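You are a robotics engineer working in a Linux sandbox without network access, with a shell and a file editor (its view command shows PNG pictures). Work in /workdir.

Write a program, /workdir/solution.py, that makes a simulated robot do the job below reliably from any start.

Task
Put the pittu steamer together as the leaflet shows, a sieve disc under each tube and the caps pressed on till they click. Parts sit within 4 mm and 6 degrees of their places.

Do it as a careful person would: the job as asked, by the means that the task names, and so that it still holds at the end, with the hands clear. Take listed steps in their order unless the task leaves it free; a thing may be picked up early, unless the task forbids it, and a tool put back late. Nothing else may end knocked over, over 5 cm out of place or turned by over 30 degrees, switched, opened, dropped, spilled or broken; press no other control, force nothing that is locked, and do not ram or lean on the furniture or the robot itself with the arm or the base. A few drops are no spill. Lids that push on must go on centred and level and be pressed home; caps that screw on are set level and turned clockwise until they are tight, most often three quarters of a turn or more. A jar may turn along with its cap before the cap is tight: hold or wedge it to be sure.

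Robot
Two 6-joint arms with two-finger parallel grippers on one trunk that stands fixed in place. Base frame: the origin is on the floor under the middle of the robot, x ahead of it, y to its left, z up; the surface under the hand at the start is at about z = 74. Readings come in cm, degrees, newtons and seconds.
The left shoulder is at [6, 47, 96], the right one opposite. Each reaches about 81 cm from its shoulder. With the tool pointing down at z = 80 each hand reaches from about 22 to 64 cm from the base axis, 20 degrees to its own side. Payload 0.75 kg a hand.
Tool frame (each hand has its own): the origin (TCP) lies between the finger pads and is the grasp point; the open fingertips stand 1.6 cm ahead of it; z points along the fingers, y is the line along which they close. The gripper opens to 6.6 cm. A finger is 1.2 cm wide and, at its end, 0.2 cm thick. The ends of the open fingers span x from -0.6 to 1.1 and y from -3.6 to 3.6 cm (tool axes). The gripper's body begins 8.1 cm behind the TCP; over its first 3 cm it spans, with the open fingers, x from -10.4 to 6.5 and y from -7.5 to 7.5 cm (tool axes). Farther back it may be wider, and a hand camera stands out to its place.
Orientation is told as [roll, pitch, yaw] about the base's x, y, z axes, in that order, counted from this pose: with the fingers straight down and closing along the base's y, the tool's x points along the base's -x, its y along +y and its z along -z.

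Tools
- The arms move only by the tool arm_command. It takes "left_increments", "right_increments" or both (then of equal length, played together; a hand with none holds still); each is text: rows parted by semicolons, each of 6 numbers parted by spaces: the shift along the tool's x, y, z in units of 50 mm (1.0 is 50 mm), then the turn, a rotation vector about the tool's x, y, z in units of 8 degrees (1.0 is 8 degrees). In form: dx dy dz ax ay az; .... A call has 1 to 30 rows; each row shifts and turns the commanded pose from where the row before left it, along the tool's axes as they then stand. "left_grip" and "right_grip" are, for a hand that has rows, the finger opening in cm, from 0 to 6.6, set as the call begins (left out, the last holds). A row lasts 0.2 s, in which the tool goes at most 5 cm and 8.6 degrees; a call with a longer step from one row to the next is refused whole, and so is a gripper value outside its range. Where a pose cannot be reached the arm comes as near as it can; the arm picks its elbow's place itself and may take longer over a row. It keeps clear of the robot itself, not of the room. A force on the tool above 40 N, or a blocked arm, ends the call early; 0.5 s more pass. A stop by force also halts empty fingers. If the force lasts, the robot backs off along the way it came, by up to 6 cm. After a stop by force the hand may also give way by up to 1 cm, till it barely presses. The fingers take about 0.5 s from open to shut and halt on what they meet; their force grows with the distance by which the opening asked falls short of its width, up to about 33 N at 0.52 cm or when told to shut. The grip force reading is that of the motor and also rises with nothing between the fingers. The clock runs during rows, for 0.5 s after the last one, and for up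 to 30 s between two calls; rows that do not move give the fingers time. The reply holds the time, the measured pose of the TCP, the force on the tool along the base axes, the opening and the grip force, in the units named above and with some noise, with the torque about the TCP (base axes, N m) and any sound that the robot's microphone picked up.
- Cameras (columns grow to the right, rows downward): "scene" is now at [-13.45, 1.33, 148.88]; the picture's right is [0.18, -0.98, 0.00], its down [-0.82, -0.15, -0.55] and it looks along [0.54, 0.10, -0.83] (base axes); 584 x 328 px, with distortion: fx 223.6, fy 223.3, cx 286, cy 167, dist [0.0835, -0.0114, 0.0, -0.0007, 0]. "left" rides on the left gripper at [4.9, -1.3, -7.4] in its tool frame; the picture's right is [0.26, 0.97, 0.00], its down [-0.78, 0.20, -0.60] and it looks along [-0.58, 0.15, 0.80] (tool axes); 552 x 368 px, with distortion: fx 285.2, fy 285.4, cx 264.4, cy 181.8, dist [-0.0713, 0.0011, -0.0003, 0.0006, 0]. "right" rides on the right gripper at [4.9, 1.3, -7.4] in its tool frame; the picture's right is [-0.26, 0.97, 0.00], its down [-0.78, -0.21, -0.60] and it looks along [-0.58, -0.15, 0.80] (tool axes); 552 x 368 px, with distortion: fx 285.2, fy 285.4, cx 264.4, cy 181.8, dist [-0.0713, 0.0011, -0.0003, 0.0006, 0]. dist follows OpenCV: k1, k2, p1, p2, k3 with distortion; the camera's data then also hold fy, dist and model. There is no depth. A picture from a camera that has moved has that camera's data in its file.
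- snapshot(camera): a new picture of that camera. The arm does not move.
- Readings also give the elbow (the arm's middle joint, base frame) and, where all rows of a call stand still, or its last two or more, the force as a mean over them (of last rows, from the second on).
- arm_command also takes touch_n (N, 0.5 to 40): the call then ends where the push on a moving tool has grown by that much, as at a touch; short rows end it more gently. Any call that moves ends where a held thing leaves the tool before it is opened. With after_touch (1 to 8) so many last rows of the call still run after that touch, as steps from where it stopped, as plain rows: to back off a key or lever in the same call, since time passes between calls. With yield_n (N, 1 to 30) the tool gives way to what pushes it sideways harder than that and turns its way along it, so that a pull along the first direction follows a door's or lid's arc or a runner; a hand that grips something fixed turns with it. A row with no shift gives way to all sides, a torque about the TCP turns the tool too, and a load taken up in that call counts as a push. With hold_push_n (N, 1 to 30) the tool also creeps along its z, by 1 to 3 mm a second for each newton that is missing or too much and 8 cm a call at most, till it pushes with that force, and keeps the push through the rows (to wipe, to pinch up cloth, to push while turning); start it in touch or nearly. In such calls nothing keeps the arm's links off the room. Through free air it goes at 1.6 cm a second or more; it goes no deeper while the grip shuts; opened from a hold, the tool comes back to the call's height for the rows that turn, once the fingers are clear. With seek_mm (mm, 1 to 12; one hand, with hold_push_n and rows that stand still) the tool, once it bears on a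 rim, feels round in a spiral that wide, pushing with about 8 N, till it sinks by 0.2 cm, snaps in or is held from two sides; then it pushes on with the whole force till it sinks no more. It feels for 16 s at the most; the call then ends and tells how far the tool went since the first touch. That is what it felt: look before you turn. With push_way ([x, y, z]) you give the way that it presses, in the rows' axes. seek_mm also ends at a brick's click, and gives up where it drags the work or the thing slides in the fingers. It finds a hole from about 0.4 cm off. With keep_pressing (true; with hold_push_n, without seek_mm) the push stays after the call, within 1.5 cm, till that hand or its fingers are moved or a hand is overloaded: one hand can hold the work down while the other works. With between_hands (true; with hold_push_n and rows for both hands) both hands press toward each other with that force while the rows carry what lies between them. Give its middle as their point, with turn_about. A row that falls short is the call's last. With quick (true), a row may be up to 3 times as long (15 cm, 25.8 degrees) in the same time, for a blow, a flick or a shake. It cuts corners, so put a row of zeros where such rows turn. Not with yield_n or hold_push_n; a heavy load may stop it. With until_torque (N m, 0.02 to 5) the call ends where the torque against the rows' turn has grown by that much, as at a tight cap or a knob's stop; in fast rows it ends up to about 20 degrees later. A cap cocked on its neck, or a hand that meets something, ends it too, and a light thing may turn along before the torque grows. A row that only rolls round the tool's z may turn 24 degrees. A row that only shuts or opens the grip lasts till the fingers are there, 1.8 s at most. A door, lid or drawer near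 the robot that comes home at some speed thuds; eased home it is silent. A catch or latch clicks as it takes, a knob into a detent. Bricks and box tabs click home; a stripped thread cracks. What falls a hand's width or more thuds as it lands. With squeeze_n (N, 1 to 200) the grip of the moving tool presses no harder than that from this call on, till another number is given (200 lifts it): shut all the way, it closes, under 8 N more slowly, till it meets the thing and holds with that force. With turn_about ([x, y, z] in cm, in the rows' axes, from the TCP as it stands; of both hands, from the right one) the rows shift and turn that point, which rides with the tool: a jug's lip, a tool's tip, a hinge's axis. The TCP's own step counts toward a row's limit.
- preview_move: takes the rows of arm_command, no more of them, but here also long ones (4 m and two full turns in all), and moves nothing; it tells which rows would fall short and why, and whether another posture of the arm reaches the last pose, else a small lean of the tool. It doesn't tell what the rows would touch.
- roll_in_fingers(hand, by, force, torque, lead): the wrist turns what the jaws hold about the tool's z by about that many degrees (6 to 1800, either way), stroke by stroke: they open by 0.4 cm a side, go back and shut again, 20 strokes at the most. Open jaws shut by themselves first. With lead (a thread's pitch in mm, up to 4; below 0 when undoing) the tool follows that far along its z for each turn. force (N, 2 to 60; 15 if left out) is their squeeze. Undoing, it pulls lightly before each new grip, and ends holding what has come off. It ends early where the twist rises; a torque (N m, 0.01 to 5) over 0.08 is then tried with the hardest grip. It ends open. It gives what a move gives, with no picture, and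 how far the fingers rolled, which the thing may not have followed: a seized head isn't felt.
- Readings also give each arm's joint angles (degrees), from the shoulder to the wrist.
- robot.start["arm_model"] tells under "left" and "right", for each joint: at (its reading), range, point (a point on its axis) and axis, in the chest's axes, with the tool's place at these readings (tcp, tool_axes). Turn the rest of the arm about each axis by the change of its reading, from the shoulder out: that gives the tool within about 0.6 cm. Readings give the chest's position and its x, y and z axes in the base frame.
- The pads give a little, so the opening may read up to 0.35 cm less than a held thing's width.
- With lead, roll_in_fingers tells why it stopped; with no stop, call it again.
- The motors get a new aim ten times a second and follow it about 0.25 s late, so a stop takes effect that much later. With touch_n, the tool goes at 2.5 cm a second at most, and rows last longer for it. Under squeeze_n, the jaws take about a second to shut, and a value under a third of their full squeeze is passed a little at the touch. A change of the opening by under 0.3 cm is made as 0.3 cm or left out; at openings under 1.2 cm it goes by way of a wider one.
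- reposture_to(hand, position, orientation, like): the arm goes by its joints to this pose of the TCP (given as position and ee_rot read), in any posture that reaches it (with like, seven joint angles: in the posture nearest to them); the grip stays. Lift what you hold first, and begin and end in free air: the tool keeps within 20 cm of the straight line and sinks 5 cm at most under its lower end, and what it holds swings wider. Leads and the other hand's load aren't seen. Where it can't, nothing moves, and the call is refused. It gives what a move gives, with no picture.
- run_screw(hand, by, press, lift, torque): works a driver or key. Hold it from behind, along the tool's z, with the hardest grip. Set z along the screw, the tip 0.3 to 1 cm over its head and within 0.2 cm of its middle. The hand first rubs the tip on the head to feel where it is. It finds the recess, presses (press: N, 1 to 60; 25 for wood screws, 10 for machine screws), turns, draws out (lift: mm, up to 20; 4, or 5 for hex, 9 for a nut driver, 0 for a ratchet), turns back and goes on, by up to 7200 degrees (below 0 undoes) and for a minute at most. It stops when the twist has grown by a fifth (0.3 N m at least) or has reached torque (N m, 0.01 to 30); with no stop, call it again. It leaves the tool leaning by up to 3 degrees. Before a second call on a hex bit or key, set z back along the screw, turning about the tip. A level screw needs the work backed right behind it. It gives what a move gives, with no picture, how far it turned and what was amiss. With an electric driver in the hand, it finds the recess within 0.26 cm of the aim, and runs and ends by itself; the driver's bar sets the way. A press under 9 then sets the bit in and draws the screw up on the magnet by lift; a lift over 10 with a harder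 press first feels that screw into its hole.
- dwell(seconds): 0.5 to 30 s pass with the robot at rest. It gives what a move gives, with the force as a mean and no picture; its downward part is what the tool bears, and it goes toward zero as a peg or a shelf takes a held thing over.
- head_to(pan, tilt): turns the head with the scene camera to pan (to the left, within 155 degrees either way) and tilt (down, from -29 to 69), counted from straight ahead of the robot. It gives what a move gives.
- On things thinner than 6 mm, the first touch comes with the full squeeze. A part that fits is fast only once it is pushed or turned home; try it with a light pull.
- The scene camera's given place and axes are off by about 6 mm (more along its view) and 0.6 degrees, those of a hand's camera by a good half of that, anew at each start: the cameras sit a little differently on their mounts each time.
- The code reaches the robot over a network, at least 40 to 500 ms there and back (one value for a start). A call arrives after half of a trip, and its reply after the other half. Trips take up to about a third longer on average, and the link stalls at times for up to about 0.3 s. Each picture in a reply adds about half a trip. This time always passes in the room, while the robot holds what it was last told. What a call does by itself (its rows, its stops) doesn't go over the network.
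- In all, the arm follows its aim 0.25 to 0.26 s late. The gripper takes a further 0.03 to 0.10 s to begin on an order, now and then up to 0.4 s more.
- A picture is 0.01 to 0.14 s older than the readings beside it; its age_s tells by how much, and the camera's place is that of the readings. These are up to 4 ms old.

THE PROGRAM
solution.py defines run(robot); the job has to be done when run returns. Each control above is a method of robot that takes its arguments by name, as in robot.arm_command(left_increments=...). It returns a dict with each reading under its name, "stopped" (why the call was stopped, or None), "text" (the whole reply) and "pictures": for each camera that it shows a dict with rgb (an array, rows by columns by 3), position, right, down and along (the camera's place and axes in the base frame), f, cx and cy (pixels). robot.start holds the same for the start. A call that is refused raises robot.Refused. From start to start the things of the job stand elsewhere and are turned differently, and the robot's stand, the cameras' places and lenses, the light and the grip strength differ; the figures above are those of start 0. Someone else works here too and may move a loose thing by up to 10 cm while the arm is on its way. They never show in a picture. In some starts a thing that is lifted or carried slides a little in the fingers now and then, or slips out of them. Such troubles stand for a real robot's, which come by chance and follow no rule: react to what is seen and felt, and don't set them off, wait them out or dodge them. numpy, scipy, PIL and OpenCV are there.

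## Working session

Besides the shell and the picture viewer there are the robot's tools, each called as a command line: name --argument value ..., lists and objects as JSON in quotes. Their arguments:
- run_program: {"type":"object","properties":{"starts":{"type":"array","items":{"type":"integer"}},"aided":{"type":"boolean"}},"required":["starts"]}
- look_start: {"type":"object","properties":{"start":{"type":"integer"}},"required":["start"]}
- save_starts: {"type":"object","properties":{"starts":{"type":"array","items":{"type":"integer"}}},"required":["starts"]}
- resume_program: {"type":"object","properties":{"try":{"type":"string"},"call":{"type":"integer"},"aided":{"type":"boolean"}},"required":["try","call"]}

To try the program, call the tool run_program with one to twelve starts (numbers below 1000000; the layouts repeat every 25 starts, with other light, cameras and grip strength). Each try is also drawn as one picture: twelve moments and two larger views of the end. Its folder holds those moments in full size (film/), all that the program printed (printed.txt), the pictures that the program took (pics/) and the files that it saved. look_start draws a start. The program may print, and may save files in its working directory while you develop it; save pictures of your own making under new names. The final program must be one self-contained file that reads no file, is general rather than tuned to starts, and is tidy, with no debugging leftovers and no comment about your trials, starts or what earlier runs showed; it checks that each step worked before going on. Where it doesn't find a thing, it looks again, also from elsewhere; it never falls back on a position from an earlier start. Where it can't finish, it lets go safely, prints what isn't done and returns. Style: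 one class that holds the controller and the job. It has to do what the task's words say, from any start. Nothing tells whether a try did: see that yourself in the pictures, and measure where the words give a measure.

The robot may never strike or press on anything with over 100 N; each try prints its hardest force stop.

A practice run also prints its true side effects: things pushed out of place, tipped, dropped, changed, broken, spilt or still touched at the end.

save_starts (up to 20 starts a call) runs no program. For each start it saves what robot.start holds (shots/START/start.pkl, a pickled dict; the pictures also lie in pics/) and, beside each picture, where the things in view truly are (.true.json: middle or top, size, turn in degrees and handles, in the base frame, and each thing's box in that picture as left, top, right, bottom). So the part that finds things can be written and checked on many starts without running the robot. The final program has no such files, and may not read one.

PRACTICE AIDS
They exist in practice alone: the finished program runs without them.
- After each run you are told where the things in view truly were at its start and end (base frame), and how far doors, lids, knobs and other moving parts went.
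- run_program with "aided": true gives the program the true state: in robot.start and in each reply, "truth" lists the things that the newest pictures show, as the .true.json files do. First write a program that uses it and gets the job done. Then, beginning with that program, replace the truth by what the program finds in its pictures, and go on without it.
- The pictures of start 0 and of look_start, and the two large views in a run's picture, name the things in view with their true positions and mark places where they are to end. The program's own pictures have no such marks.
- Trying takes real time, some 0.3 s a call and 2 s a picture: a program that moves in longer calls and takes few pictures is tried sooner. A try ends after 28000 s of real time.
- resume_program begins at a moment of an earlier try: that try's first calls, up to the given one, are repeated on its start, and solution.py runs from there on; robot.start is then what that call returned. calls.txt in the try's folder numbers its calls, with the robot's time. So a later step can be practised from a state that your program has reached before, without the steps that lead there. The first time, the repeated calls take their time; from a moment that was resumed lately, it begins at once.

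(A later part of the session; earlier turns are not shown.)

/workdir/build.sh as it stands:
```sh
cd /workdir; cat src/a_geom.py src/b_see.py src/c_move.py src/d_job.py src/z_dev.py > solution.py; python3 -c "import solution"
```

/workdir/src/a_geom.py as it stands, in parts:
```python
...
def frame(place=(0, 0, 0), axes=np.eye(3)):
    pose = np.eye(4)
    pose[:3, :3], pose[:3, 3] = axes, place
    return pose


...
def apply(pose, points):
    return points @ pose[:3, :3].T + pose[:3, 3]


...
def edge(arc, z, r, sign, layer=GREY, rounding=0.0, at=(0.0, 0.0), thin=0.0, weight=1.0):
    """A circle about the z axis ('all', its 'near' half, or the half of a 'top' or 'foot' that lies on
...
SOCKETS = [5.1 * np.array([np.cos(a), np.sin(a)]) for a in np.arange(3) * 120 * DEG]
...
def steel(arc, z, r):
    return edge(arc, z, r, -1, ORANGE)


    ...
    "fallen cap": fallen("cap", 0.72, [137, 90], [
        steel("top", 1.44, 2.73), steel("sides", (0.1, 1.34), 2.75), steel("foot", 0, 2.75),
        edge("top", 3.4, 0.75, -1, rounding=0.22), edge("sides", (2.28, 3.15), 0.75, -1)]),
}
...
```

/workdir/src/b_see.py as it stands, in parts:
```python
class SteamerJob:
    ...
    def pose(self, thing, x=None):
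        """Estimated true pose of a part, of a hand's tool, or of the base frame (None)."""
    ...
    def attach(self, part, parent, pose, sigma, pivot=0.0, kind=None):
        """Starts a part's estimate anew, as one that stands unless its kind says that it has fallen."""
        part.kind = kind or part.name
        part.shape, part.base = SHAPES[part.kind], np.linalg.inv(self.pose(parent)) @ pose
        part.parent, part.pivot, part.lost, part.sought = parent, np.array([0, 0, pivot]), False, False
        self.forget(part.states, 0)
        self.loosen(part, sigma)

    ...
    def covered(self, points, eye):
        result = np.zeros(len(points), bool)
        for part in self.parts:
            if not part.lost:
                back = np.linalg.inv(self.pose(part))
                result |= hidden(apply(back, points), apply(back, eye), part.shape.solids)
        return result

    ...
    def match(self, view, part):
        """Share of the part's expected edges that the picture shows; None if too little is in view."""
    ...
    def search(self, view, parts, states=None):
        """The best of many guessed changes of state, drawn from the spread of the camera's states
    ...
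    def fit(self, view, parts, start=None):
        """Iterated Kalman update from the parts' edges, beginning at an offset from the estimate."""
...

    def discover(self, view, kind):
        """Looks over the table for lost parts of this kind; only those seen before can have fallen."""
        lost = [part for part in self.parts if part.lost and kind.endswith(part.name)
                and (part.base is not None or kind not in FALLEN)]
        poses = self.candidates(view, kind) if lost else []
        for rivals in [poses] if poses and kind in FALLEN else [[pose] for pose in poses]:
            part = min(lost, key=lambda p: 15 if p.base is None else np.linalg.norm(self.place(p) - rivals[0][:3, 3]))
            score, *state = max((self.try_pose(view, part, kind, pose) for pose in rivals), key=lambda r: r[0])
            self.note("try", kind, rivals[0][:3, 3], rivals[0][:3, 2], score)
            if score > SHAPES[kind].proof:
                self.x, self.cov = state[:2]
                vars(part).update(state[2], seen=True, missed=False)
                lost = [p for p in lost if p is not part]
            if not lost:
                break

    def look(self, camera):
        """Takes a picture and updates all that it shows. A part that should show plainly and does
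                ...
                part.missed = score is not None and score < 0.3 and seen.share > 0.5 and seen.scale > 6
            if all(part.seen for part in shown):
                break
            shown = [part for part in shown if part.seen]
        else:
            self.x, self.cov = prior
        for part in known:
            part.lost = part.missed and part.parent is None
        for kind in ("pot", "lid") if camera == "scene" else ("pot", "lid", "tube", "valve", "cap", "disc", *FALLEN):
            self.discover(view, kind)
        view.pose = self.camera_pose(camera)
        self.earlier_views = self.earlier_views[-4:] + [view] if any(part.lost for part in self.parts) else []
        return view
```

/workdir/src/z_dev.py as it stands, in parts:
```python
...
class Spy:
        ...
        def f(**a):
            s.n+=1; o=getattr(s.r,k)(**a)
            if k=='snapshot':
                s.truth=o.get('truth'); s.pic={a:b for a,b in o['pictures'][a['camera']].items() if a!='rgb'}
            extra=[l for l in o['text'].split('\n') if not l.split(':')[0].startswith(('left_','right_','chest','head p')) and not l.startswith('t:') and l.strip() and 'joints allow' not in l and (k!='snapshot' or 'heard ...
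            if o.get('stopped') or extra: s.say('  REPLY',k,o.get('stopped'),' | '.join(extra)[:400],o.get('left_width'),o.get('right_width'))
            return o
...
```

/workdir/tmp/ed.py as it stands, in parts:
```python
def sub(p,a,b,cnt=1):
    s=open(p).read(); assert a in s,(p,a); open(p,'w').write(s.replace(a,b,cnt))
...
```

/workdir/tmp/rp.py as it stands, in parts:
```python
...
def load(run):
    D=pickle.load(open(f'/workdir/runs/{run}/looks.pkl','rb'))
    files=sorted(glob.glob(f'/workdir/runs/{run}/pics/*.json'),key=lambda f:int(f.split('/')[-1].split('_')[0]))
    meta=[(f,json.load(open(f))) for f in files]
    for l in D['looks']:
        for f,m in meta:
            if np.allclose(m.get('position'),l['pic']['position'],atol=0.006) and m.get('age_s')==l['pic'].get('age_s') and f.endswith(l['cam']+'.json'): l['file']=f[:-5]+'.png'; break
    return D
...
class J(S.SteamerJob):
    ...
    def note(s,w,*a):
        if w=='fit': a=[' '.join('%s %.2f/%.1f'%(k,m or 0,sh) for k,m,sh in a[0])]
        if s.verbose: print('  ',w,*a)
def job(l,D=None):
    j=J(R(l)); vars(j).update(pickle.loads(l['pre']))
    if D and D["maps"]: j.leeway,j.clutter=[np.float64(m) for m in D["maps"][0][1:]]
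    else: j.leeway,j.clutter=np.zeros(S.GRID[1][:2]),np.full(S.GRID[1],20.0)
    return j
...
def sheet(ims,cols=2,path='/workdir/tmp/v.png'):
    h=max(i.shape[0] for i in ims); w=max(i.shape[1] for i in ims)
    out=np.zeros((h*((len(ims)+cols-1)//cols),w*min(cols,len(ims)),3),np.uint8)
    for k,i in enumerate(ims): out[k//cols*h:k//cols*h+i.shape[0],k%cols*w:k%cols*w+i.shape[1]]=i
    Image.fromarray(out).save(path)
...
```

```bash
cd /workdir && cat src/d_job.py src/z_dev.py
```

```text
    # ------------------------------------------------------------ finding everything

    def station(self, hand, bearing_, reach, height, swing=0):
        """An upright tool pose; the bearing counts from straight ahead toward the robot's middle."""
        heading = SIDE[hand] * bearing_ * DEG
        return frame(SHOULDER[hand] * (1, 1, 0) + rot_z(heading) @ (reach, 0, height),
                     tool_axes(heading + SIDE[hand] * swing * DEG, 0))

    def park(self, hand):
        if np.linalg.norm(self.place(hand) - self.station(hand, *PARK)[:3, 3]) > 5:
            self.travel(hand, self.station(hand, *PARK))

    def make_way_for(self, hand):
        self.park(HANDS[hand == "left"])

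    def map_table(self, views):
        """How far the table is bare round each cell, and how near foreign things are to each point
        above it, from where the pictures show wood. Wide things are taken to be tall."""
        size = GRID[1][:2]
        cells = GRID[0] + np.argwhere(np.ones((*size, 1)))
        votes, levels = np.zeros(len(cells)), np.ones((3, len(cells)), bool)
        for view, camera in views:
            pixels = project(view.lens, camera, cells)
            weight = lookup(view.clear, pixels) * ~self.covered(cells + (0, 0, 0.1), camera[:3, 3])
            votes += weight * (lookup(view.wood, pixels) - 0.55) / np.linalg.norm(cells - camera[:3, 3], axis=1) ** 2
            for level in (1, 2):
                levels[level] &= ~lookup(view.wood, project(view.lens, camera, cells + (0, 0, 2 * level)))
        known = np.array([(*self.place(part)[:2], part.shape.radius) for part in self.parts if not part.lost])
        ours = (np.hypot(cells[:, :1] - known[:, 0], cells[:, 1:2] - known[:, 1]) < known[:, 2] + 1.5).any(1)
        bare = ((votes > 0) | ours).reshape(size).astype(np.uint8)
        bare = np.maximum(bare, ~cv2.dilate(cv2.erode(1 - bare, np.ones((2, 2))), np.ones((5, 5))) & 1)
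        table = np.uint8(cells[:, 0] > 60).reshape(size)
        cv2.fillConvexPoly(table, cv2.convexHull(cv2.findNonZero(cv2.erode(bare, np.ones((5, 5))))), 1)
        low, high = (known[:, :2] - known[:, 2:]).min(0), (known[:, :2] + known[:, 2:]).max(0)
        foreign = (table > bare) & ((votes < 0) & (cells[:, 0] > 25) & (cells[:, 1] < high[1] + 4)).reshape(size)
        bare &= ((cells[:, :2] > low - 2) & (cells[:, :2] < high + 2)).all(1).reshape(size)
        tops = np.clip(3 * distance_transform_edt(foreign), 2.5 * np.cumprod(levels, 0).sum(0).reshape(size), 27)
        self.clutter = distance_transform_edt(np.arange(GRID[1][2]) >= (tops * foreign)[..., None]) - 1
        self.leeway = distance_transform_edt(np.pad(bare, 1))[1:-1, 1:-1]

    def prepare(self):
        """Parks both hands; the fingers in their pictures tell how the cameras sit."""
        for hand in HANDS:
            pictures = [self.robot.start["pictures"][hand]]
            for pose in (raised(self.pose(hand), max(PARK[2] - self.place(hand)[2], 0)), self.station(hand, *PARK)):
                self.move(hand, pose, grip=OPEN)
                pictures.append(self.robot.snapshot(camera=hand)["pictures"][hand])
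            self.mount[hand] = fit_mount(hand, pictures, self.reading[hand + "_width"])
        self.take_reading(self.robot.head_to(pan=8, tilt=48))

    def survey(self, shift=(0, 0, 0, 0)):
        """Looks over the whole table with all cameras, from stations shifted by so much."""
        if self.pot.lost:
            self.look("scene")
        views = []
        for hand in HANDS:
            self.make_way_for(hand)
            for station in STATIONS[hand]:
                self.travel(hand, self.station(hand, *np.add(station, shift)), grip=OPEN)
                views.append((self.look(hand), self.camera_pose(hand)))
        if not self.pot.lost and self.lid.seat is None:
            self.map_table(views)

    def looks_at(self, place, above):
        """Looks at a place from one side after another, with the fingers so far above everything."""
        hand = min(HANDS, key=lambda h: np.linalg.norm(place - SHOULDER[h]))
        reach, heading = np.linalg.norm((place - SHOULDER[hand])[:2]), SIDE[hand] * bearing(hand, place) / DEG
        height = max(self.columns()[:, 3].max() + above, 98)
        self.make_way_for(hand)
        for aside, short, swing in ((0, 7, 0), (-12, 0, 30), (12, 0, -30), (0, 15, 0)):
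            self.travel(hand, self.station(hand, heading + aside, np.clip(reach - short, 24, 56), height, swing),
                        grip=OPEN)
            yield self.look(hand)

    def find_lost(self):
        """Looks for the parts whose places are not known, unless that has been done in vain."""
        wanted = [part for part in self.parts if part.lost and not part.sought]
        for part in wanted:
            if part.lost and part.base is not None:
                for _ in self.looks_at(self.place(part), 6):
                    if not part.lost:
                        break
        for shift in ((0, 0, 0, 0), (-8, 5, 0, 15), (8, -4, 0, -20)):
            if any(part.lost for part in wanted):
                self.survey(shift)
        for part in wanted:
            part.sought = part.lost

    # ------------------------------------------------------------ handling a part

    def grips(self, hand, part):
        least, most = HANDLING[part.kind].widths
        return least < self.reading[hand + "_width"] < most

    def pick(self, plan):
        hand, part, kind, take = plan.hand, plan.part, plan.part.kind, plan.take
        how = HANDLING[kind]

        def aim():
            heading = bearing(hand, self.place(part)) + take.swing
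            if kind in FALLEN:
                heading = np.arctan2(*self.pose(part)[1::-1, 2] * np.sign(take.slant))
            return grasp_pose(kind, self.place(part), heading, plan.tilt, take.slant, take.roll)

        self.make_way_for(hand)
        self.travel(hand, backed(aim(), 6), grip=max(how.gap, 4.4))
        for distance in (6, 1.5):
            if distance < 6:
                self.move(hand, backed(aim(), distance), grip=how.gap)
            if kind in FALLEN:
                self.loosen(part, (0.2, 0, 0, 8))
            self.look(hand)
            part.lost |= not part.seen and kind not in FALLEN
            if part.lost or part.kind != kind or np.linalg.norm(self.place(part) - take.place) > 1.5:
                raise RuntimeError(f"the {kind} is not where it was")
        for _ in range(3):
            self.creep(hand, aim())
            self.note("pickmiss", self.miss(hand, aim()))
            if np.linalg.norm(self.miss(hand, aim())) < 0.2:
                break
        self.set_grip(hand, 0)
        self.note("grip", kind, self.reading[hand + "_width"], self.reading[hand + "_gripper_force"])
        if not self.grips(hand, part):
            self.set_grip(hand, how.gap)
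            part.lost = True
            raise RuntimeError(f"the fingers missed the {kind}")
        pose, closing = self.pose(part), self.pose(hand)[:3, 1]
        pose[:3, 3] += closing * (closing @ (self.place(hand) - pose[:3, 3] - (0, 0, how.tip)))
        self.attach(part, hand, pose, (0.1, 0.1, 2, 2), how.tip + 0.5, kind)
        self.move(hand, raised(self.pose(hand), 2.5))
        self.watch(hand)

    def watch(self, hand):
        """Measures how the held part sits in the fingers; it may have slid."""
        part = self.held(hand)
        for spread in ((0.02, 0.4, 1, 0), (0.3, 0.8, 8, 5)):
            if not self.grips(hand, part):
                break
            self.loosen(part, spread)
            self.look(hand)
            if part.seen or part.kind in FALLEN:
                return
        raise RuntimeError(f"the {part.kind} has slipped")

    def aim_held(self, plan, place):
        """Tool pose that brings the held part to this place, upright or slanted as planned."""
        grip = np.linalg.inv(self.pose(plan.hand)) @ self.pose(plan.part)
        wanted = rot_z(bearing(plan.hand, place) + plan.put.swing) @ rot_y(plan.put.slant)
        axes = wanted @ tool_axes(plan.put.roll, plan.tilt)
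        return frame(place, turn(np.cross(axes @ grip[:3, 2], wanted[:, 2])) @ axes) @ frame(-grip[:3, 3])

    def foot(self, hand):
        return apply(np.linalg.inv(self.pose(hand)), self.place(self.held(hand)))

    def leave(self, part, parent, height, sigma):
        """Notes that a part is out of the fingers, and should now stand below them at this height."""
        pose = self.pose(part)
        self.attach(part, parent, frame((*pose[:2, 3], height), rot_z(np.arctan2(pose[1, 0], pose[0, 0]))), sigma)

    def release(self, hand, parent, height):
        """Lets the held part go, draws back and looks at it. How a fallen part settles has to be seen anew."""
        part = self.held(hand)
        unsettled = part.kind in FALLEN
        self.set_grip(hand, HANDLING[part.kind].gap)
        self.leave(part, parent, height, (0.2, 0.03, 0.2, 2) if parent is None else (0.08, 0.05, 1, 2))
        part.lost = unsettled
        self.move(hand, backed(self.pose(hand), 4.5))
        self.look(hand)

    def set_down(self, plan, parent=None, watched=True):
        hand, place = plan.hand, plan.put.place
        self.travel(hand, self.aim_held(plan, place + (0, 0, 2)))
        if watched:
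            self.watch(hand)
        for _ in range(2):
            self.creep(hand, self.aim_held(plan, place), self.foot(hand), contact=True)
            self.note("down", self.place(plan.part) - place, self.reading[hand + "_ft_force"])
            if self.place(plan.part)[2] < place[2] + 0.2:
                break
        self.release(hand, parent, TABLE if parent is None else place[2])

    def sight_seat(self, plan, parent, seat):
        """Measures the seat from a pose nearby where the held part does not hide it."""
        hand, how = plan.hand, HANDLING[plan.part.kind]
        target, columns, points = apply(self.pose(parent), seat), self.columns(), self.outside(hand)
        mouth = target + ring(how.mouth, 24) + (0, 0, how.depth + 0.1)
        poses = []
        for offset in box((0, -3, -6, -9, -12, -16), (0, -6.5, 6.5, -11, 11), (2.5, 6)):
            pose = self.aim_held(plan, target + (0, 0, how.depth) + rot_z(bearing(hand, target) + plan.put.swing) @ offset)
            if self.room(hand, pose, points, columns) > 0.5:
                poses.append((min(self.sight_of(hand, pose, mouth), 0.85) - np.linalg.norm(offset) / (20 * how.mouth + 15), pose, offset))
        for score, pose, offset in sorted(poses, key=lambda entry: -entry[0])[:3]:
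            self.note("sight", score, offset)
            self.travel(hand, pose)
            self.loosen(self.pot, (0.15, 0.03, 0, 0))
            if parent is not self.pot:
                self.loosen(parent, (0.05, 0.02, 0.3, 1.5))
            self.watch(hand)
            if parent.seen:
                return
        if self.lid.seat and not self.lid.seen:  # the whole steamer may have been moved
            self.loosen(self.pot, (4, 0, 0, 0))
            self.loosen(self.lid, (0, 0, 0, 10))
        raise RuntimeError(f"the {parent.kind} is not where it was")

    def insert(self, plan, parent, seat):
        """Lowers the held part into its seat; where it comes down on the rim, it is lifted and aimed anew."""
        hand, part, how, key = plan.hand, plan.part, HANDLING[plan.part.kind], seat
        seat = np.array(seat)

        def aim(height):
            return self.aim_held(plan, apply(self.pose(parent), seat) + (0, 0, height))

        def lower(height, **options):
            self.creep(hand, aim(height), self.foot(hand), **options)
            self.note("lower", round(height, 2), self.miss(hand, aim(height), self.foot(hand)), self.reading[hand + "_ft_force"])
            return self.miss(hand, aim(height), self.foot(hand))

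        def sinks(height):
            return any(lower(height - deeper, contact=True)[2] < 0.28 + deeper for deeper in (0, 0.15, 0.3))

        self.clicked = False
        for attempt in range(6):
            if attempt % 2 == 0:
                self.sight_seat(plan, parent, seat)
                self.travel(hand, aim(how.depth + 2.5))
            self.move(hand, aim(how.depth + 1.5))
            lower(how.depth + 0.7)
            self.watch(hand)
            miss = self.miss(hand, aim(how.depth + 0.5), self.foot(hand))
            for _ in range(4):
                if np.hypot(*miss[:2]) > 0.09 or miss[2] > 0.4:
                    miss = lower(how.depth + 0.5)
            if sinks(how.depth - 0.5) and sinks(0.05):
                break
            self.move(hand, aim(how.depth + 1.5))
        else:
            raise RuntimeError(f"the {part.kind} does not go in")
        if part.kind == "cap":
            self.press(hand)
        if part.kind in ("lid", "valve"):
            self.slide(hand)
        self.release(hand, parent, apply(self.pose(parent), seat)[2])
        relative = np.linalg.inv(self.pose(parent)) @ self.pose(part)  # dev
        self.note("seated", part.seen, part.missed, relative[:3, 3] - seat, slant_of(relative) / DEG)
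        if part.missed and not self.clicked:
            self.loosen(part, (0.4, 0.4, 5, 5))
            raise RuntimeError(f"the {part.kind} does not sit in its place")
        part.seat = key

    def slide(self, hand):
        """Slides the steamer aside by its held lid or valve, where a part is cut off behind it."""
        shift = self.plan_slide(hand)
        self.note("slide", shift)
        if shift is not None:
            start, pot = raised(self.pose(hand), 0.1), self.pose(self.pot)
            way = [frame(t * (shift + 0.8 * unit(shift))) @ start for t in np.linspace(0, 1, 25)]
            try:
                self.follow(hand, way, contact=True)
            finally:
                pot[:2, 3] = self.place(self.held(hand))[:2]
                self.attach(self.pot, None, pot, (0.3, 0.03, 0.2, 0))
                self.loosen(self.lid, (0, 0, 0, 4))
                self.note("slid", self.place(hand) - start[:3, 3])

    def press(self, hand):
        """Presses the held cap down, harder step by step, until it clicks."""
        for force in (12, 18, 24, 29, 33):
            if not self.clicked:
                before = self.place(hand)  # dev
                self.push(hand, force - self.reading[hand + "_ft_force"][2], self.foot(hand))
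                self.note("push", force, self.place(hand) - before, self.reading[hand + "_ft_force"], self.reading[hand + "_wrist_torque"], self.clicked)
        q = self.q[hand]
        self.play(hand, [q] * 3, [self.friction[hand].lag * t for t in (0.7, 0.4, 0.1)], contact=True)
        if not self.clicked:
            raise RuntimeError("the cap did not click")

    def recover(self, plan, support, parent, seat):
        """After a mishap, a part still held is put back on its support, or else on a free spot. One that
        has slipped out has fallen into its seat, if that was right below, or is lost."""
        hand, part, take = plan.hand, plan.part, plan.take
        rest = (0, 0, resting(part.shape, take.slant))
        spots = sorted(self.free_spots(part), key=lambda entry: np.linalg.norm(entry[0] - take.place) - 3 * entry[1])
        ends = [(take.place, support)] * 2 + [(spot + rest, None) for spot, _ in spots[:20:5]]
        for attempt, (place, below) in enumerate(ends):
            if part.parent == hand and self.grips(hand, part):
                plan.put = stop(place, take.swing, take.slant, take.roll)
                with suppress(RuntimeError):
                    return self.set_down(plan, below, watched=not attempt)
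        if part.parent == hand:
            under = apply(self.pose(parent), np.array(seat))
            caught = plan.final and np.hypot(*(under - self.place(part))[:2]) < 1.2
            self.leave(part, parent if caught else None, under[2] if caught else TABLE, (0.4, 0.4, 5, 5))
            part.lost = not caught
        for _ in range(2):
            with suppress(RuntimeError):
                return self.move(hand, backed(self.pose(hand), 5))

    # ------------------------------------------------------------ the job

    def carry(self, plan, parent, seat):
        self.note("plan", plan.part.kind, plan)
        support = plan.part.parent
        try:
            self.pick(plan)
            if plan.final:
                self.insert(plan, parent, seat)
            else:
                self.set_down(plan)
        except RuntimeError as mishap:
            self.note("MISHAP", str(mishap))
            self.recover(plan, support, parent, seat)
            raise

    def seated(self, kind):
        return [part for part in self.parts if part.kind == kind and part.seat]

    def empty_seats(self):
        """The seats (kind, parent, place on it) that are still empty, in the leaflet's order, far ones first."""
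        shoulder = min(SHOULDER.values(), key=lambda place: np.linalg.norm(self.place(self.pot) - place))
        seats = [("lid", self.pot, (0, 0, 8.0)), ("valve", self.lid, (0, 0, 4.8))]
        for group in ([("disc", self.lid, (*at, 1.18)) for at in SOCKETS],
                      [("tube", self.lid, (*at, 1.38)) for at in SOCKETS],
                      [("cap", tube, (0, 0, 11.3)) for tube in self.seated("tube")]):
            seats += sorted(group, key=lambda s: -np.linalg.norm(apply(self.pose(s[1]), np.array(s[2])) - shoulder))
        return [(kind, parent, seat) for kind, parent, seat in seats
                if not any(part.parent is parent and part.seat == seat for part in self.seated(kind))]

    def next_plan(self, kind, parent, seat):
        """The next carry: fallen parts come first, then those that the tubes would cut off, then the seat."""
        lying = [part for part in self.parts if part.kind in FALLEN and not part.lost]
        plan = min([NO_PLAN, *map(self.plan_righting, lying)], key=lambda p: p.cost)
        if plan.cost == np.inf and kind == "tube" and not self.seated("tube") and self.fetches < 7:
            plan, self.fetches = self.plan_ahead(), self.fetches + 1
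        if plan.cost == np.inf:
            plan = self.plan_step(kind, parent, apply(self.pose(parent), np.array(seat)))
        for part, other in product(lying, self.loose()):
            if plan.cost == np.inf and np.linalg.norm(self.place(other) - self.place(part)) < 14:
                plan = self.plan_relay(other, keep=lying)
        return plan

    def inspect(self):
        """Looks the steamer over from several sides; a part that is missed from two of them is lost."""
        misses = np.zeros(len(self.parts))
        for _ in self.looks_at(self.place(self.pot), 8):
            misses += [part.missed - 9 * part.seen for part in self.parts]
        self.note("inspect", misses)
        for part, count in zip(self.parts[2:], misses[2:]):
            if count >= 2:
                part.seat, part.lost = None, True

    def advance(self):
        """Makes the next carry; returns whether the steamer is complete."""
        self.find_lost()
        missing = [part for part in self.parts if part.lost]
        if not (self.pot.lost or self.lid.lost):
            if not self.empty_seats():
                self.inspect()
                return not self.empty_seats()
            kind, parent, seat = self.empty_seats()[0]
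            plan = self.next_plan(kind, parent, seat)
            if plan.cost < np.inf:
                self.carry(plan, parent, seat)
                return False
        for part in missing:
            part.sought = False
        if not missing and not self.seated("tube"):
            self.valve.seat = None  # putting it on anew gives the chance to slide the steamer
        raise RuntimeError(f"a {missing[0].name} was not found" if missing else f"no hand can reach a {kind}")

    def assemble(self):
        """Goes on until the steamer is complete or the same trouble keeps coming back."""
        self.prepare()
        troubles = []
        for _ in range(70):
            try:
                if self.advance():
                    return
            except RuntimeError as trouble:
                self.note("TROUBLE", str(trouble))
                troubles.append((str(trouble), sum(bool(part.seat) for part in self.parts[3:])))
                if troubles.count(troubles[-1]) > 4:
                    raise
        raise RuntimeError("it took too many steps")

    def run(self):
        try:
            self.assemble()
            print("The steamer is put together.")
        except (RuntimeError, self.robot.Refused) as trouble:
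            left = ", ".join(part.name for part in self.parts[1:] if not part.seat) or "nothing"
            print(f"Stopped, because {trouble}. Not in place: {left}.")
        for hand in HANDS:
            with suppress(RuntimeError):
                self.park(hand)


import pickle, copy, traceback, time
np.set_printoptions(precision=2, suppress=True, linewidth=200)
NAME={'steamer pot':'pot','steamer lid':'lid','valve weight':'valve','sieve disc':'disc','pittu tube':'tube','tube cap':'cap'}
DROP=3; DROP_KINDS=['valve','valve','disc','disc','tube','tube','tube','cap','cap']
SteamerJob.note=lambda *a:None
class Spy:
    def __init__(s,r): s.r=r; s.start=r.start; s.Refused=r.Refused; s.n=0; s.truth=None; s.say=None
    def __getattr__(s,k):
        def f(**a):
            s.n+=1; o=getattr(s.r,k)(**a)
            if k=='snapshot':
                s.truth=o.get('truth'); s.pic={a:b for a,b in o['pictures'][a['camera']].items() if a!='rgb'}
            extra=[l for l in o['text'].split('\n') if not l.split(':')[0].startswith(('left_','right_','chest','head p')) and not l.startswith('t:') and l.strip() and 'joints allow' not in l and (k!='snapshot' or 'heard' in l)]
            if o.get('stopped') or extra: s.say('  REPLY',k,o.get('stopped'),' | '.join(extra)[:400],o.get('left_width'),o.get('right_width'))
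            return o
        return f
class Dev(SteamerJob):
    def __init__(s,robot):
        s.out=open('log.txt','w'); s.looks=[]; s.maps=[]; s.raw=[]; s.dropped=[]; s.drop_at=None
        s.rng=np.random.default_rng(int(abs(sum(robot.start['left_position'])*1000+robot.start['pictures']['scene']['f']*100))); s.drop_kind=s.rng.choice(DROP_KINDS)
        super().__init__(Spy(robot)); s.robot.say=s.note
    def note(s,w,*a):
        if w=='fit': a=[' '.join('%s %.2f/%.1f'%(k,m or 0,sh) for k,m,sh in a[0])]
        if w=='plan': p=a[1]; a=[a[0],'cost=%.1f %s tilt=%.0f final=%s'%(p.cost,p.hand,p.tilt/DEG,p.final)]+['%s sw%.0f sl%.0f r%.0f'%(np.round(e.place,1),e.swing/DEG,e.slant/DEG,e.roll/DEG) for e in(p.take,p.put)]+['cpu %.0f'%time.process_time()]
        if w=='grip': a=list(a)+[s.friction[h].band/DEG for h in HANDS]
        print('%3d'%s.robot.n,w,*[round(float(x),2) if isinstance(x,float) else x for x in a],file=s.out,flush=True)
    def play(s,hand,joints,leads,grip=None,contact=False):
        f=s.friction[hand]; r=dict(n=s.robot.n,hand=hand,q0=s.q[hand].copy(),lag0=f.lag.copy(),band=f.band.copy(),joints=np.array(joints),leads=np.array(leads),contact=contact,grip=grip,held=getattr(s.held(hand),'kind',None),F0=s.reading[hand+'_ft_force'],T0=s.reading[hand+'_wrist_torque'])
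        part=s.held(hand)
        if DROP and part is not None and not contact and part.kind==s.drop_kind and s.drop_at is not None:
            P=np.array([forward(hand,q)[:3,3] for q in [s.q[hand],*joints]]); way=np.linalg.norm(np.diff(P,axis=0),axis=1).cumsum()
            if way[-1]>s.drop_at:
                k=int(np.searchsorted(way,s.drop_at)); s.drop_at=None
                super().play(hand,joints[:k+1],leads[:k+1],grip,contact)
                s.note('DROP',part.kind,s.place(part),'from pot %.1f'%np.hypot(*(s.place(part)-s.place(s.pot))[:2]))
                s.set_grip(hand,min(6.6,s.reading[hand+'_width']+0.8)); s.robot.dwell(seconds=1); s.set_grip(hand,0); s.dropped.append(part)
                raise RuntimeError('dropped')
            s.drop_at-=way[-1]
        s.raw.append(r)
        super().play(hand,joints,leads,grip,contact)
        r.update(q1=s.q[hand].copy(),lag1=f.lag.copy(),F=s.reading[hand+'_ft_force'],T=s.reading[hand+'_wrist_torque'])
    def carry(s,plan,*a):
        s.drop_at=None
        if DROP and len(s.dropped)<DROP-(s.drop_kind=='tube') and plan.final and plan.part.kind==s.drop_kind:
            s.drop_at=s.rng.uniform(0.2,1.3)*(np.linalg.norm((plan.put.place-plan.take.place)[:2])+plan.put.place[2]-TABLE+14)
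        return super().carry(plan,*a)
    def map_table(s,views):
        super().map_table(views); s.maps.append((len(s.looks),s.leeway.astype('f2'),s.clutter.astype('f2')))
    def look(s,camera,*a,**k):
        pre=pickle.dumps({k:v for k,v in vars(s).items() if k not in('out','looks','robot','reading','maps','clutter','leeway','raw','view','earlier_views','dropped','rng')})
        v=super().look(camera,*a,**k)
        s.looks.append(dict(n=s.robot.n,cam=camera,pre=pre,pic=s.robot.pic,truth=s.robot.truth,args=(a,k),reading={k:v for k,v in s.reading.items() if k not in('pictures','arm_model','truth')},post=[(p.kind,None if p.base is None else s.pose(p),p.lost,p.seen,p.seat,p.parent if p.parent in HANDS else None) for p in s.parts]))
        lost=[p.kind for p in s.parts if p.lost and p.base is not None]
        if lost: s.note('  LOST',lost)
        if s.robot.truth and not s.lid.lost:
            T=[t for t in s.robot.truth if t['name'] in NAME]; o=[]
            for p in s.parts:
                c=[t for t in T if NAME[t['name']]==p.name]
                if p.base is None or not c or not(p.parent in HANDS or (p.parent is not None and p.seat is None) or p is s.pot or p.kind in FALLEN): continue
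                P=s.pose(p); mid=apply(P,np.array([0,0,SHAPES[p.name].height/2+p.shape.solids[0][2]*(p.kind in FALLEN)])); t=min(c,key=lambda t:np.linalg.norm(mid-t['centre']))
                if np.linalg.norm(mid-t['centre'])<5: o.append('%s%s%s t%s/%.0f e%s'%(p.kind,'*' if p.parent in HANDS else '',t['centre'],t['tilt'],np.degrees(np.arccos(min(1,P[2,2]))),mid-t['centre']))
                if p.parent in HANDS: o.append('in%s'%s.foot(p.parent))
            odd=['%s%s t%s'%(NAME[t['name']],t['centre'],t['tilt']) for t in T if t['tilt']>8]
            s.note('  true',' '.join(o),*(['ODD']+odd if odd else []))
        return v
def run(robot):
    j=Dev(robot)
    try: j.run(); j.note('DONE' if all(p.seat for p in j.parts[1:]) else 'FAILED')
    except Exception: j.note('EXC',traceback.format_exc()); print(traceback.format_exc()[-150:])
    finally:
        pickle.dump(dict(looks=j.looks,maps=j.maps,raw=j.raw),open('looks.pkl','wb')); print('cpu %.0f'%time.process_time())
```

```bash
cd /workdir && cat tmp/fk.py; echo ------; cat tmp/ft.py; echo -----; cat tmp/ed.py; echo ----; cat tmp/rp.py; echo ----; cat tmp/sum.sh tmp/sum2.sh
```

```text
from rp import *
import copy
V={'A':S.FALLEN['fallen cap'].edges}
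e=S.edge
V['B']=S.fallen('cap',0.72,[],[e("top",1.44,2.73,1),e("sides",(0.1,1.34),2.75,1),e("foot",0,2.75,1),e("top",3.4,0.75,-1,rounding=0.22),e("sides",(2.28,3.15),0.75,-1)]).edges
V['C']=V['A'][:3]+V['B']
for run in ('020_start75','020_start81','020_start80','020_start87'):
    D=load(run); out=[]
    for l in D['looks']:
        if 'file' not in l or l['cam']=='scene': continue
        j=job(l,D); P=[p for p in j.parts if p.kind in S.FALLEN and not p.lost]
        if not P: continue
        r=[]
        for k in (V if P[0].name=='cap' else 'A'):
            j=job(l,D); p=[p for p in j.parts if p.kind in S.FALLEN and not p.lost][0]; j.discover=lambda *a:None
            if p.name=='cap': p.shape.edges=V[k]
            else: p.shape=S.FALLEN[p.kind]
            F=[]; j.note=lambda w,*a:F.append(a[0]); j.look(l['cam']); m=[x for x in (F[0] if F else []) if x[0]==p.kind]
            if m: r.append('%.2f'%(m[0][1] or 0))
        if r: out.append('%d%s%s:%s'%(l['n'],p.name[0],'*' if p.parent in S.HANDS else '','/'.join(r)))
    print(run,' '.join(out),flush=True)
------
"""fallen detection test: replay the looks after a loss"""
import sys,time; from rp import *
np.set_printoptions(precision=1,suppress=True,legacy='1.25')
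def up(j):
    for p in j.parts:
        if not hasattr(p,'name'): p.name=p.kind; p.sought=False
    return j
if __name__=='__main__':
  ims=[]
  for run in sys.argv[1:]:
    D=load(run); res=[]; EV=[]
    for l in D['looks']:
        if l['cam']=='scene' or not l['truth'] or 'file' not in l: continue
        j=up(job(l,D)); j.verbose=False
        lost=[p for p in j.parts if p.lost and p.base is not None and p.name not in('lid','pot')]
        if not lost: EV=[]; continue
        j.earlier_views=EV[-3:]
        T=[t for t in l['truth'] if t['tilt']>20 and t['name'] in S.NAME]
        v=j.take_view(l['cam']); vis=''
        if T:
            cam=j.camera_pose(l['cam']); px=S.project(v.lens,cam,np.array(T[0]['centre'],float))
            if S.lookup(v.clear,px): vis='d%.0f'%np.linalg.norm(cam[:3,3]-T[0]['centre'])
        tries=[]; j.note=lambda w,*a: tries.append(a) if w=='try' and a[0] in S.FALLEN else None
        t0=time.time(); v=j.look(l['cam']); p=lost[0]; EV=EV[-3:]+[v]
        s='%d%s:'%(l['n'],vis)
        if not p.lost:
            P=j.pose(p); s+='%s %.2f %s h%.0f t%.0f'%(p.kind,j.match(v,p)[0],P[:2,3],np.degrees(np.arctan2(P[1,2],P[0,2])),np.degrees(S.slant_of(P)))
        else: s+='- %.2f'%max([t[3] for t in tries],default=0)
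        res.append(s)
        if len(res)>=13: break
    print(run,T[:1] and (T[0]['centre'],T[0]['yaw']),'%.1fs'%(time.time()-t0),' | '.join(res).replace('fallen ','F'),flush=True)
-----
def sub(p,a,b,cnt=1):
    s=open(p).read(); assert a in s,(p,a); open(p,'w').write(s.replace(a,b,cnt))
def between(p,a,b,new):
    s=open(p).read(); i=s.index(a); k=s.index(b,i) if b else len(s); open(p,'w').write(s[:i]+new+s[k:])
A,B,C,D,Z=['/workdir/src/'+n+'.py' for n in('a_geom','b_see','c_move','d_job','z_dev')]
----
"""replay looks: rp.py RUN n n n ... -> tmp/v.png"""
import sys,pickle,glob,json,numpy as np,cv2
sys.path.insert(0,'/workdir')
import solution as S
from PIL import Image
def load(run):
    D=pickle.load(open(f'/workdir/runs/{run}/looks.pkl','rb'))
    files=sorted(glob.glob(f'/workdir/runs/{run}/pics/*.json'),key=lambda f:int(f.split('/')[-1].split('_')[0]))
    meta=[(f,json.load(open(f))) for f in files]
    for l in D['looks']:
        for f,m in meta:
            if np.allclose(m.get('position'),l['pic']['position'],atol=0.006) and m.get('age_s')==l['pic'].get('age_s') and f.endswith(l['cam']+'.json'): l['file']=f[:-5]+'.png'; break
    return D
class R:
    Refused=RuntimeError
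    def __init__(s,l): s.l=l; s.start=dict(l['reading'])
    def snapshot(s,camera):
        return dict(s.l['reading'],pictures={camera:dict(s.l['pic'],rgb=np.array(Image.open(s.l['file']).convert('RGB')))})
class J(S.SteamerJob):
    verbose=True
    def note(s,w,*a):
        if w=='fit': a=[' '.join('%s %.2f/%.1f'%(k,m or 0,sh) for k,m,sh in a[0])]
        if s.verbose: print('  ',w,*a)
def job(l,D=None):
    j=J(R(l)); vars(j).update(pickle.loads(l['pre']))
    if D and D["maps"]: j.leeway,j.clutter=[np.float64(m) for m in D["maps"][0][1:]]
    else: j.leeway,j.clutter=np.zeros(S.GRID[1][:2]),np.full(S.GRID[1],20.0)
    return j
def draw(j,view,scale=2,lostalso=True):
    im=cv2.resize(view.rgb,None,fx=scale,fy=scale,interpolation=cv2.INTER_CUBIC)
    for p in j.parts:
        if p.base is None: continue
        sc,seen=j.match(view,p)
        if sc is None: continue
        slope=np.array([S.map_coordinates(s,[seen.layer,*seen.pixels.T[::-1]],order=1) for s in view.slopes]).T
        ok=-seen.sign*(slope*seen.out).sum(1)>0.5
        for px,h,sg in zip(seen.pixels,ok,seen.sign):
            cv2.circle(im,tuple(np.int32(px*scale+scale/2)),1,(0,120,255) if sg==0 else (0,255,0) if h else (255,0,0),-1)
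        c=seen.pixels.mean(0)*scale; cv2.putText(im,'%s %.2f'%(p.kind,sc),(int(c[0]),int(c[1])),0,0.45,(255,255,0),1)
    return im
def sheet(ims,cols=2,path='/workdir/tmp/v.png'):
    h=max(i.shape[0] for i in ims); w=max(i.shape[1] for i in ims)
    out=np.zeros((h*((len(ims)+cols-1)//cols),w*min(cols,len(ims)),3),np.uint8)
    for k,i in enumerate(ims): out[k//cols*h:k//cols*h+i.shape[0],k%cols*w:k%cols*w+i.shape[1]]=i
    Image.fromarray(out).save(path)
if __name__=='__main__':
    ims=[]; sc=1.5
    for a in sys.argv[1:]:
        if '_' in a: D=load(a); continue
        if a.startswith('x'): sc=float(a[1:]); continue
        l=min(D['looks'],key=lambda l:abs(l['n']-int(a))); j=job(l,D); print(l['n'])
        v=j.look(l['cam'],*l['args'][0],**l['args'][1]); ims.append(draw(j,v,sc))
    sheet(ims,2 if sc>1 else 3)
----
#!/bin/sh
# sum.sh NNN : short summary of each run
for d in /workdir/runs/$1_start*; do
 echo "== $(basename $d) $(tail -1 $d/log.txt | cut -c1-100)"
 grep -E "MISHAP|REPLY|LOST|ODD|EXC|Error" $d/log.txt | grep -v "heard: snap" | cut -c1-${2:-200} | awk '{k=$2 $3 $4; if(k!=last) print; last=k}' | head -${3:-14}
done
#!/bin/sh
for d in /workdir/runs/$1_start*; do
 echo "== $(basename $d) $(tail -1 $d/log.txt | cut -c1-100)"
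 grep -E "DROP|MISHAP|TROUBLE|REPLY|EXC|Error|plan fallen|grip fallen|inspect" $d/log.txt | grep -v "heard: snap\|dropped\|heard: thud\|inspect" | sed 's/arm_command //; s/final=False //; s/cpu .*//' | cut -c1-${2:-150} | awk '{k=$3 $4 $5; if(k!=last) print; last=k}' | head -${3:-14}
done
```

```bash
cd /workdir && cp -r src src_v5 && cat > tmp/e30.py <<'EOF'
from ed import *
sub(A,'''        steel("top", 1.44, 2.73), steel("sides", (0.1, 1.34), 2.75), steel("foot", 0, 2.75),
''','''        edge("top", 1.44, 2.73, 1), edge("sides", (0.1, 1.34), 2.75, 1), edge("foot", 0, 2.75, 1),
''')
sub(B,'''    def discover(self, view, kind):
''','''    def search_lid(self, view, disc):
        """Looks for a lost disc on the lid, where it may have come to stand between two sockets."""
        for at in SOCKETS:
            saved = self.x.copy(), self.cov.copy(), vars(disc).copy()
            self.attach(disc, self.lid, self.pose(self.lid) @ frame((*-1.45 * at, 1.1)), (0.6, 0.05, 1, 0))
            self.fit(view, [disc], self.search(view, [disc], disc.states))
            score, seen = self.match(view, disc)
            self.note("nook", score, seen.share, (np.linalg.inv(self.pose(self.lid)) @ self.pose(disc))[:3, 3])
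            if (score or 0) > 0.6 and seen.share > 0.5:
                return vars(disc).update(seen=True, missed=False)
            self.x, self.cov = saved[:2]
            vars(disc).update(saved[2])

    def discover(self, view, kind):
''')
sub(B,'''        for kind in ("pot", "lid") if camera''','''        for part in self.parts:
            if part.lost and part.name == "disc" and self.lid.seat and self.lid.seen:
                self.search_lid(view, part)
        for kind in ("pot", "lid") if camera''')
EOF
PYTHONPATH=tmp python3 tmp/e30.py && sh build.sh && cat > tmp/nk.py <<'EOF'
from rp import *
np.set_printoptions(precision=1,suppress=True,legacy='1.25')
for run in sys.argv[1:]:
    D=load(run); out=[]; n=0
    for l in D['looks']:
        if 'file' not in l or l['cam']=='scene': continue
        j=job(l,D); P=[p for p in j.parts if p.name=='disc' and p.lost and p.base is not None]
        if not P or not j.lid.seat: continue
        j.discover=lambda *a:None; j.earlier_views=[]
        F=[]; j.note=lambda w,*a:F.append(a) if w=='nook' else None; j.look(l['cam'])
        if F:
            T=[t['centre'] for t in l['truth'] or [] if t['name']=='sieve disc' and t['centre'][2]>80]
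            Li=np.linalg.inv(j.pose(j.lid))
            print(run,l['n'],' '.join('%.2f/%.1f%s'%(f[0] or 0,f[1],f[2][:2]) for f in F[:3]),'T',*[S.apply(Li,np.array(t))[:2] for t in T]); n+=1
        if n>=9: break
EOF
cd tmp && timeout 550 python3 nk.py 020_start77 020_start91 020_start87 020_start85
```

```text
020_start77 127 0.12/0.9[-5.9  0.1] 0.24/0.9[ 2.  -6.1] 0.27/0.6[3.5 5.5] T
020_start77 129 0.28/1.0[-6.5  0.9] 0.31/0.6[ 3.  -5.6] 0.47/0.4[3.  5.6] T
020_start77 131 0.23/0.2[-6.8 -0.1] 0.25/1.0[ 4.1 -5.1] 0.36/0.9[2.6 5.8] T
020_start77 133 0.34/0.8[-6.5  0. ] 0.32/1.0[ 2.4 -6.1] 0.42/0.5[4.2 4.8] T
020_start77 151 0.28/0.4[-6.2  0.3] 0.72/1.0[ 2.  -6.9] T [ 3.  -7.5]
020_start77 153 0.25/0.9[-6.4 -1.4] 0.97/0.5[ 2.1 -6.8] 0.25/0.7[3.  5.9] T [ 3.  -7.5]
020_start77 155 0.00/0.0[-7.4 -0. ] 0.84/0.8[ 2.1 -6.8] T [ 3.  -7.5]
020_start77 157 0.42/0.8[-6.5  0.2] 0.88/0.9[ 2.1 -6.9] T [ 3.  -7.5]
020_start77 160 0.30/0.8[-6.5 -1. ] 0.87/0.9[ 2.1 -6.9] T [ 3.  -7.5]
020_start91 180 0.00/0.0[-7.4  0. ] 0.20/0.8[ 3.6 -5.3] 0.32/1.0[2.4 6.1] T [-2.3  4.7] [-2.4 -4. ]
020_start91 222 0.58/0.6[-6.3 -1.5] 0.35/0.6[ 4.4 -4.8] 0.35/1.0[2.3 6.1] T [6.7 5.5] [-2.3  4.7] [-2.5 -4. ]
020_start91 224 0.22/1.0[-6.2  0.5] 0.20/0.9[ 4.4 -4.8] 0.97/0.5[6.6 5.2] T [6.7 5.5] [-2.3  4.7] [-2.5 -4. ]
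020_start91 226 0.65/0.3[-6.4  0.7] 0.39/0.4[ 3.3 -5.6] 0.51/0.7[2.5 6.1] T [6.7 5.5] [-2.3  4.7] [-2.5 -4. ]
020_start91 228 0.40/0.6[-7.9  1.1] 0.19/0.8[ 2.8 -4.3] 0.88/0.9[6.6 5.2] T [6.7 5.5] [-2.3  4.7] [-2.5 -4. ]
020_start91 231 0.39/0.6[-6.8  0.4] 0.36/1.0[ 4.2 -5.2] 0.50/0.5[2.8 4.5] T [6.7 5.5] [-2.3  4.7] [-2.5 -4. ]
020_start91 238 0.26/0.9[-6.4 -0.7] 0.38/0.6[ 1.5 -6.3] 0.00/0.2[3.8 6.4] T [6.7 5.5] [-2.3  4.7] [-2.5 -4. ]
020_start91 240 0.31/1.0[-6.3 -0.6] 0.00/0.2[ 3.7 -6.4] 0.32/1.0[5.3 5.1] T [6.8 5.5] [-2.3  4.7] [-2.5 -4. ]
020_start91 243 0.52/0.4[-6.6 -1.4] 0.24/0.9[ 4.3 -5. ] 0.42/0.9[3.1 5.9] T [6.8 5.5] [-2.3  4.7] [-2.5 -4. ]
020_start87 104 0.43/0.4[-6.4 -0.5] 0.61/1.0[ 6.1 -5.4] T [ 6.3 -5.6]
020_start87 106 0.26/0.9[-6.2  1.7] 0.38/0.8[ 2.7 -5.7] 0.21/0.9[3.9 5. ] T [ 6.3 -5.6]
020_start87 108 0.72/0.3[-6.2 -1.4] 0.42/1.0[ 2.2 -6.2] 0.51/0.4[3.4 5.5] T [ 6.3 -5.6]
020_start87 110 0.40/0.4[-6.3  0.4] 0.80/0.9[ 6.1 -5.4] T [ 6.3 -5.6]
020_start87 113 0.40/0.9[-6.6 -0.1] 0.28/1.0[ 2.4 -6.2] 0.59/0.6[1.8 6.4] T [ 6.3 -5.6]
020_start87 115 0.00/0.2[-6.6  0.5] 0.00/0.0[ 3.7 -6.4] 0.00/0.0[3.7 6.4] T [ 6.3 -5.6]
020_start87 118 0.00/0.0[-7.4 -0. ] 0.00/0.0[ 3.7 -6.4] 0.00/0.0[3.7 6.4] T [ 6.3 -5.6]
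020_start87 120 0.22/0.9[-6.3  1.4] 0.66/0.5[ 6.1 -5.7] 0.26/0.9[2.6 5.9] T [ 6.3 -5.6]
020_start87 122 0.22/0.8[-6.2  1.4] 0.53/1.0[ 6.1 -5.4] 0.32/1.0[2.6 5.8] T [ 6.3 -5.6]
020_start85 166 0.26/0.8[-6.4  0.1] 0.29/1.0[ 4.  -5.1] 0.71/0.4[4.4 4.6] T [-1.3  4.4]
020_start85 168 0.18/0.6[-4.4  1.5] 0.25/0.7[ 4.2 -4.9] 0.23/0.9[2.5 5.9] T [-1.3  4.4]
020_start85 170 0.28/0.7[-6.3  1. ] 0.32/1.0[ 4.2 -5.2] 0.00/0.0[3.7 6.4] T [-1.3  4.4]
020_start85 172 0.00/0.1[-7.2  0.2] 0.33/1.0[ 4.2 -5.2] 0.29/0.6[3.3 5.8] T [-1.3  4.4]
020_start85 175 0.28/0.9[-6.5 -0.5] 0.38/1.0[ 4.2 -5. ] 0.42/0.8[3.  5.8] T [-1.3  4.4]
020_start85 177 0.26/1.0[-6.5 -1. ] 0.62/0.3[ 2.1 -6.2] 0.00/0.0[3.7 6.4] T [-1.3  4.4]
020_start85 182 0.00/0.0[-7.4  0. ] 0.00/0.0[ 3.7 -6.4] 0.26/0.9[4.2 4.8] T [-1.3  4.4]
020_start85 184 0.00/0.0[-7.4 -0. ] 0.00/0.0[ 3.7 -6.4] 0.29/0.5[3.2 5.6] T [-1.3  4.4]
020_start85 187 0.51/0.4[-6.5 -0.5] 0.29/1.0[ 4.1 -5.2] 0.25/0.8[2.7 5.8] T [-1.3  4.4]
```

```bash
cd /workdir/tmp && python3 - <<'EOF'
from rp import *
ims=[]
for run,ns in (('020_start77',(153,157)),('020_start91',(224,228)),('020_start87',(104,110))):
    D=load(run)
    for n in ns:
        l=[l for l in D['looks'] if l['n']==n][0]
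        T=[t for t in l['truth'] if t['name']=='sieve disc' and t['centre'][2]>80]
        print(run,n,[(t['centre'],t['tilt']) for t in T])
        ims.append(np.array(Image.open(l['file']).convert('RGB')))
sheet(ims,3)
EOF
```

```text
020_start77 153 [([37.1, 11.4, 84.4], 0)]
020_start77 157 [([37.1, 11.4, 84.4], 0)]
020_start91 224 [([33.6, 9.4, 84.4], 0), ([41.9, 5.7, 84.4], 0), ([46.3, 13.2, 84.4], 0)]
020_start91 228 [([33.6, 9.4, 84.4], 0), ([41.9, 5.7, 84.4], 0), ([46.3, 13.2, 84.4], 0)]
020_start87 104 [([38.4, 7.4, 84.4], 0)]
020_start87 110 [([38.4, 7.4, 84.4], 0)]
```

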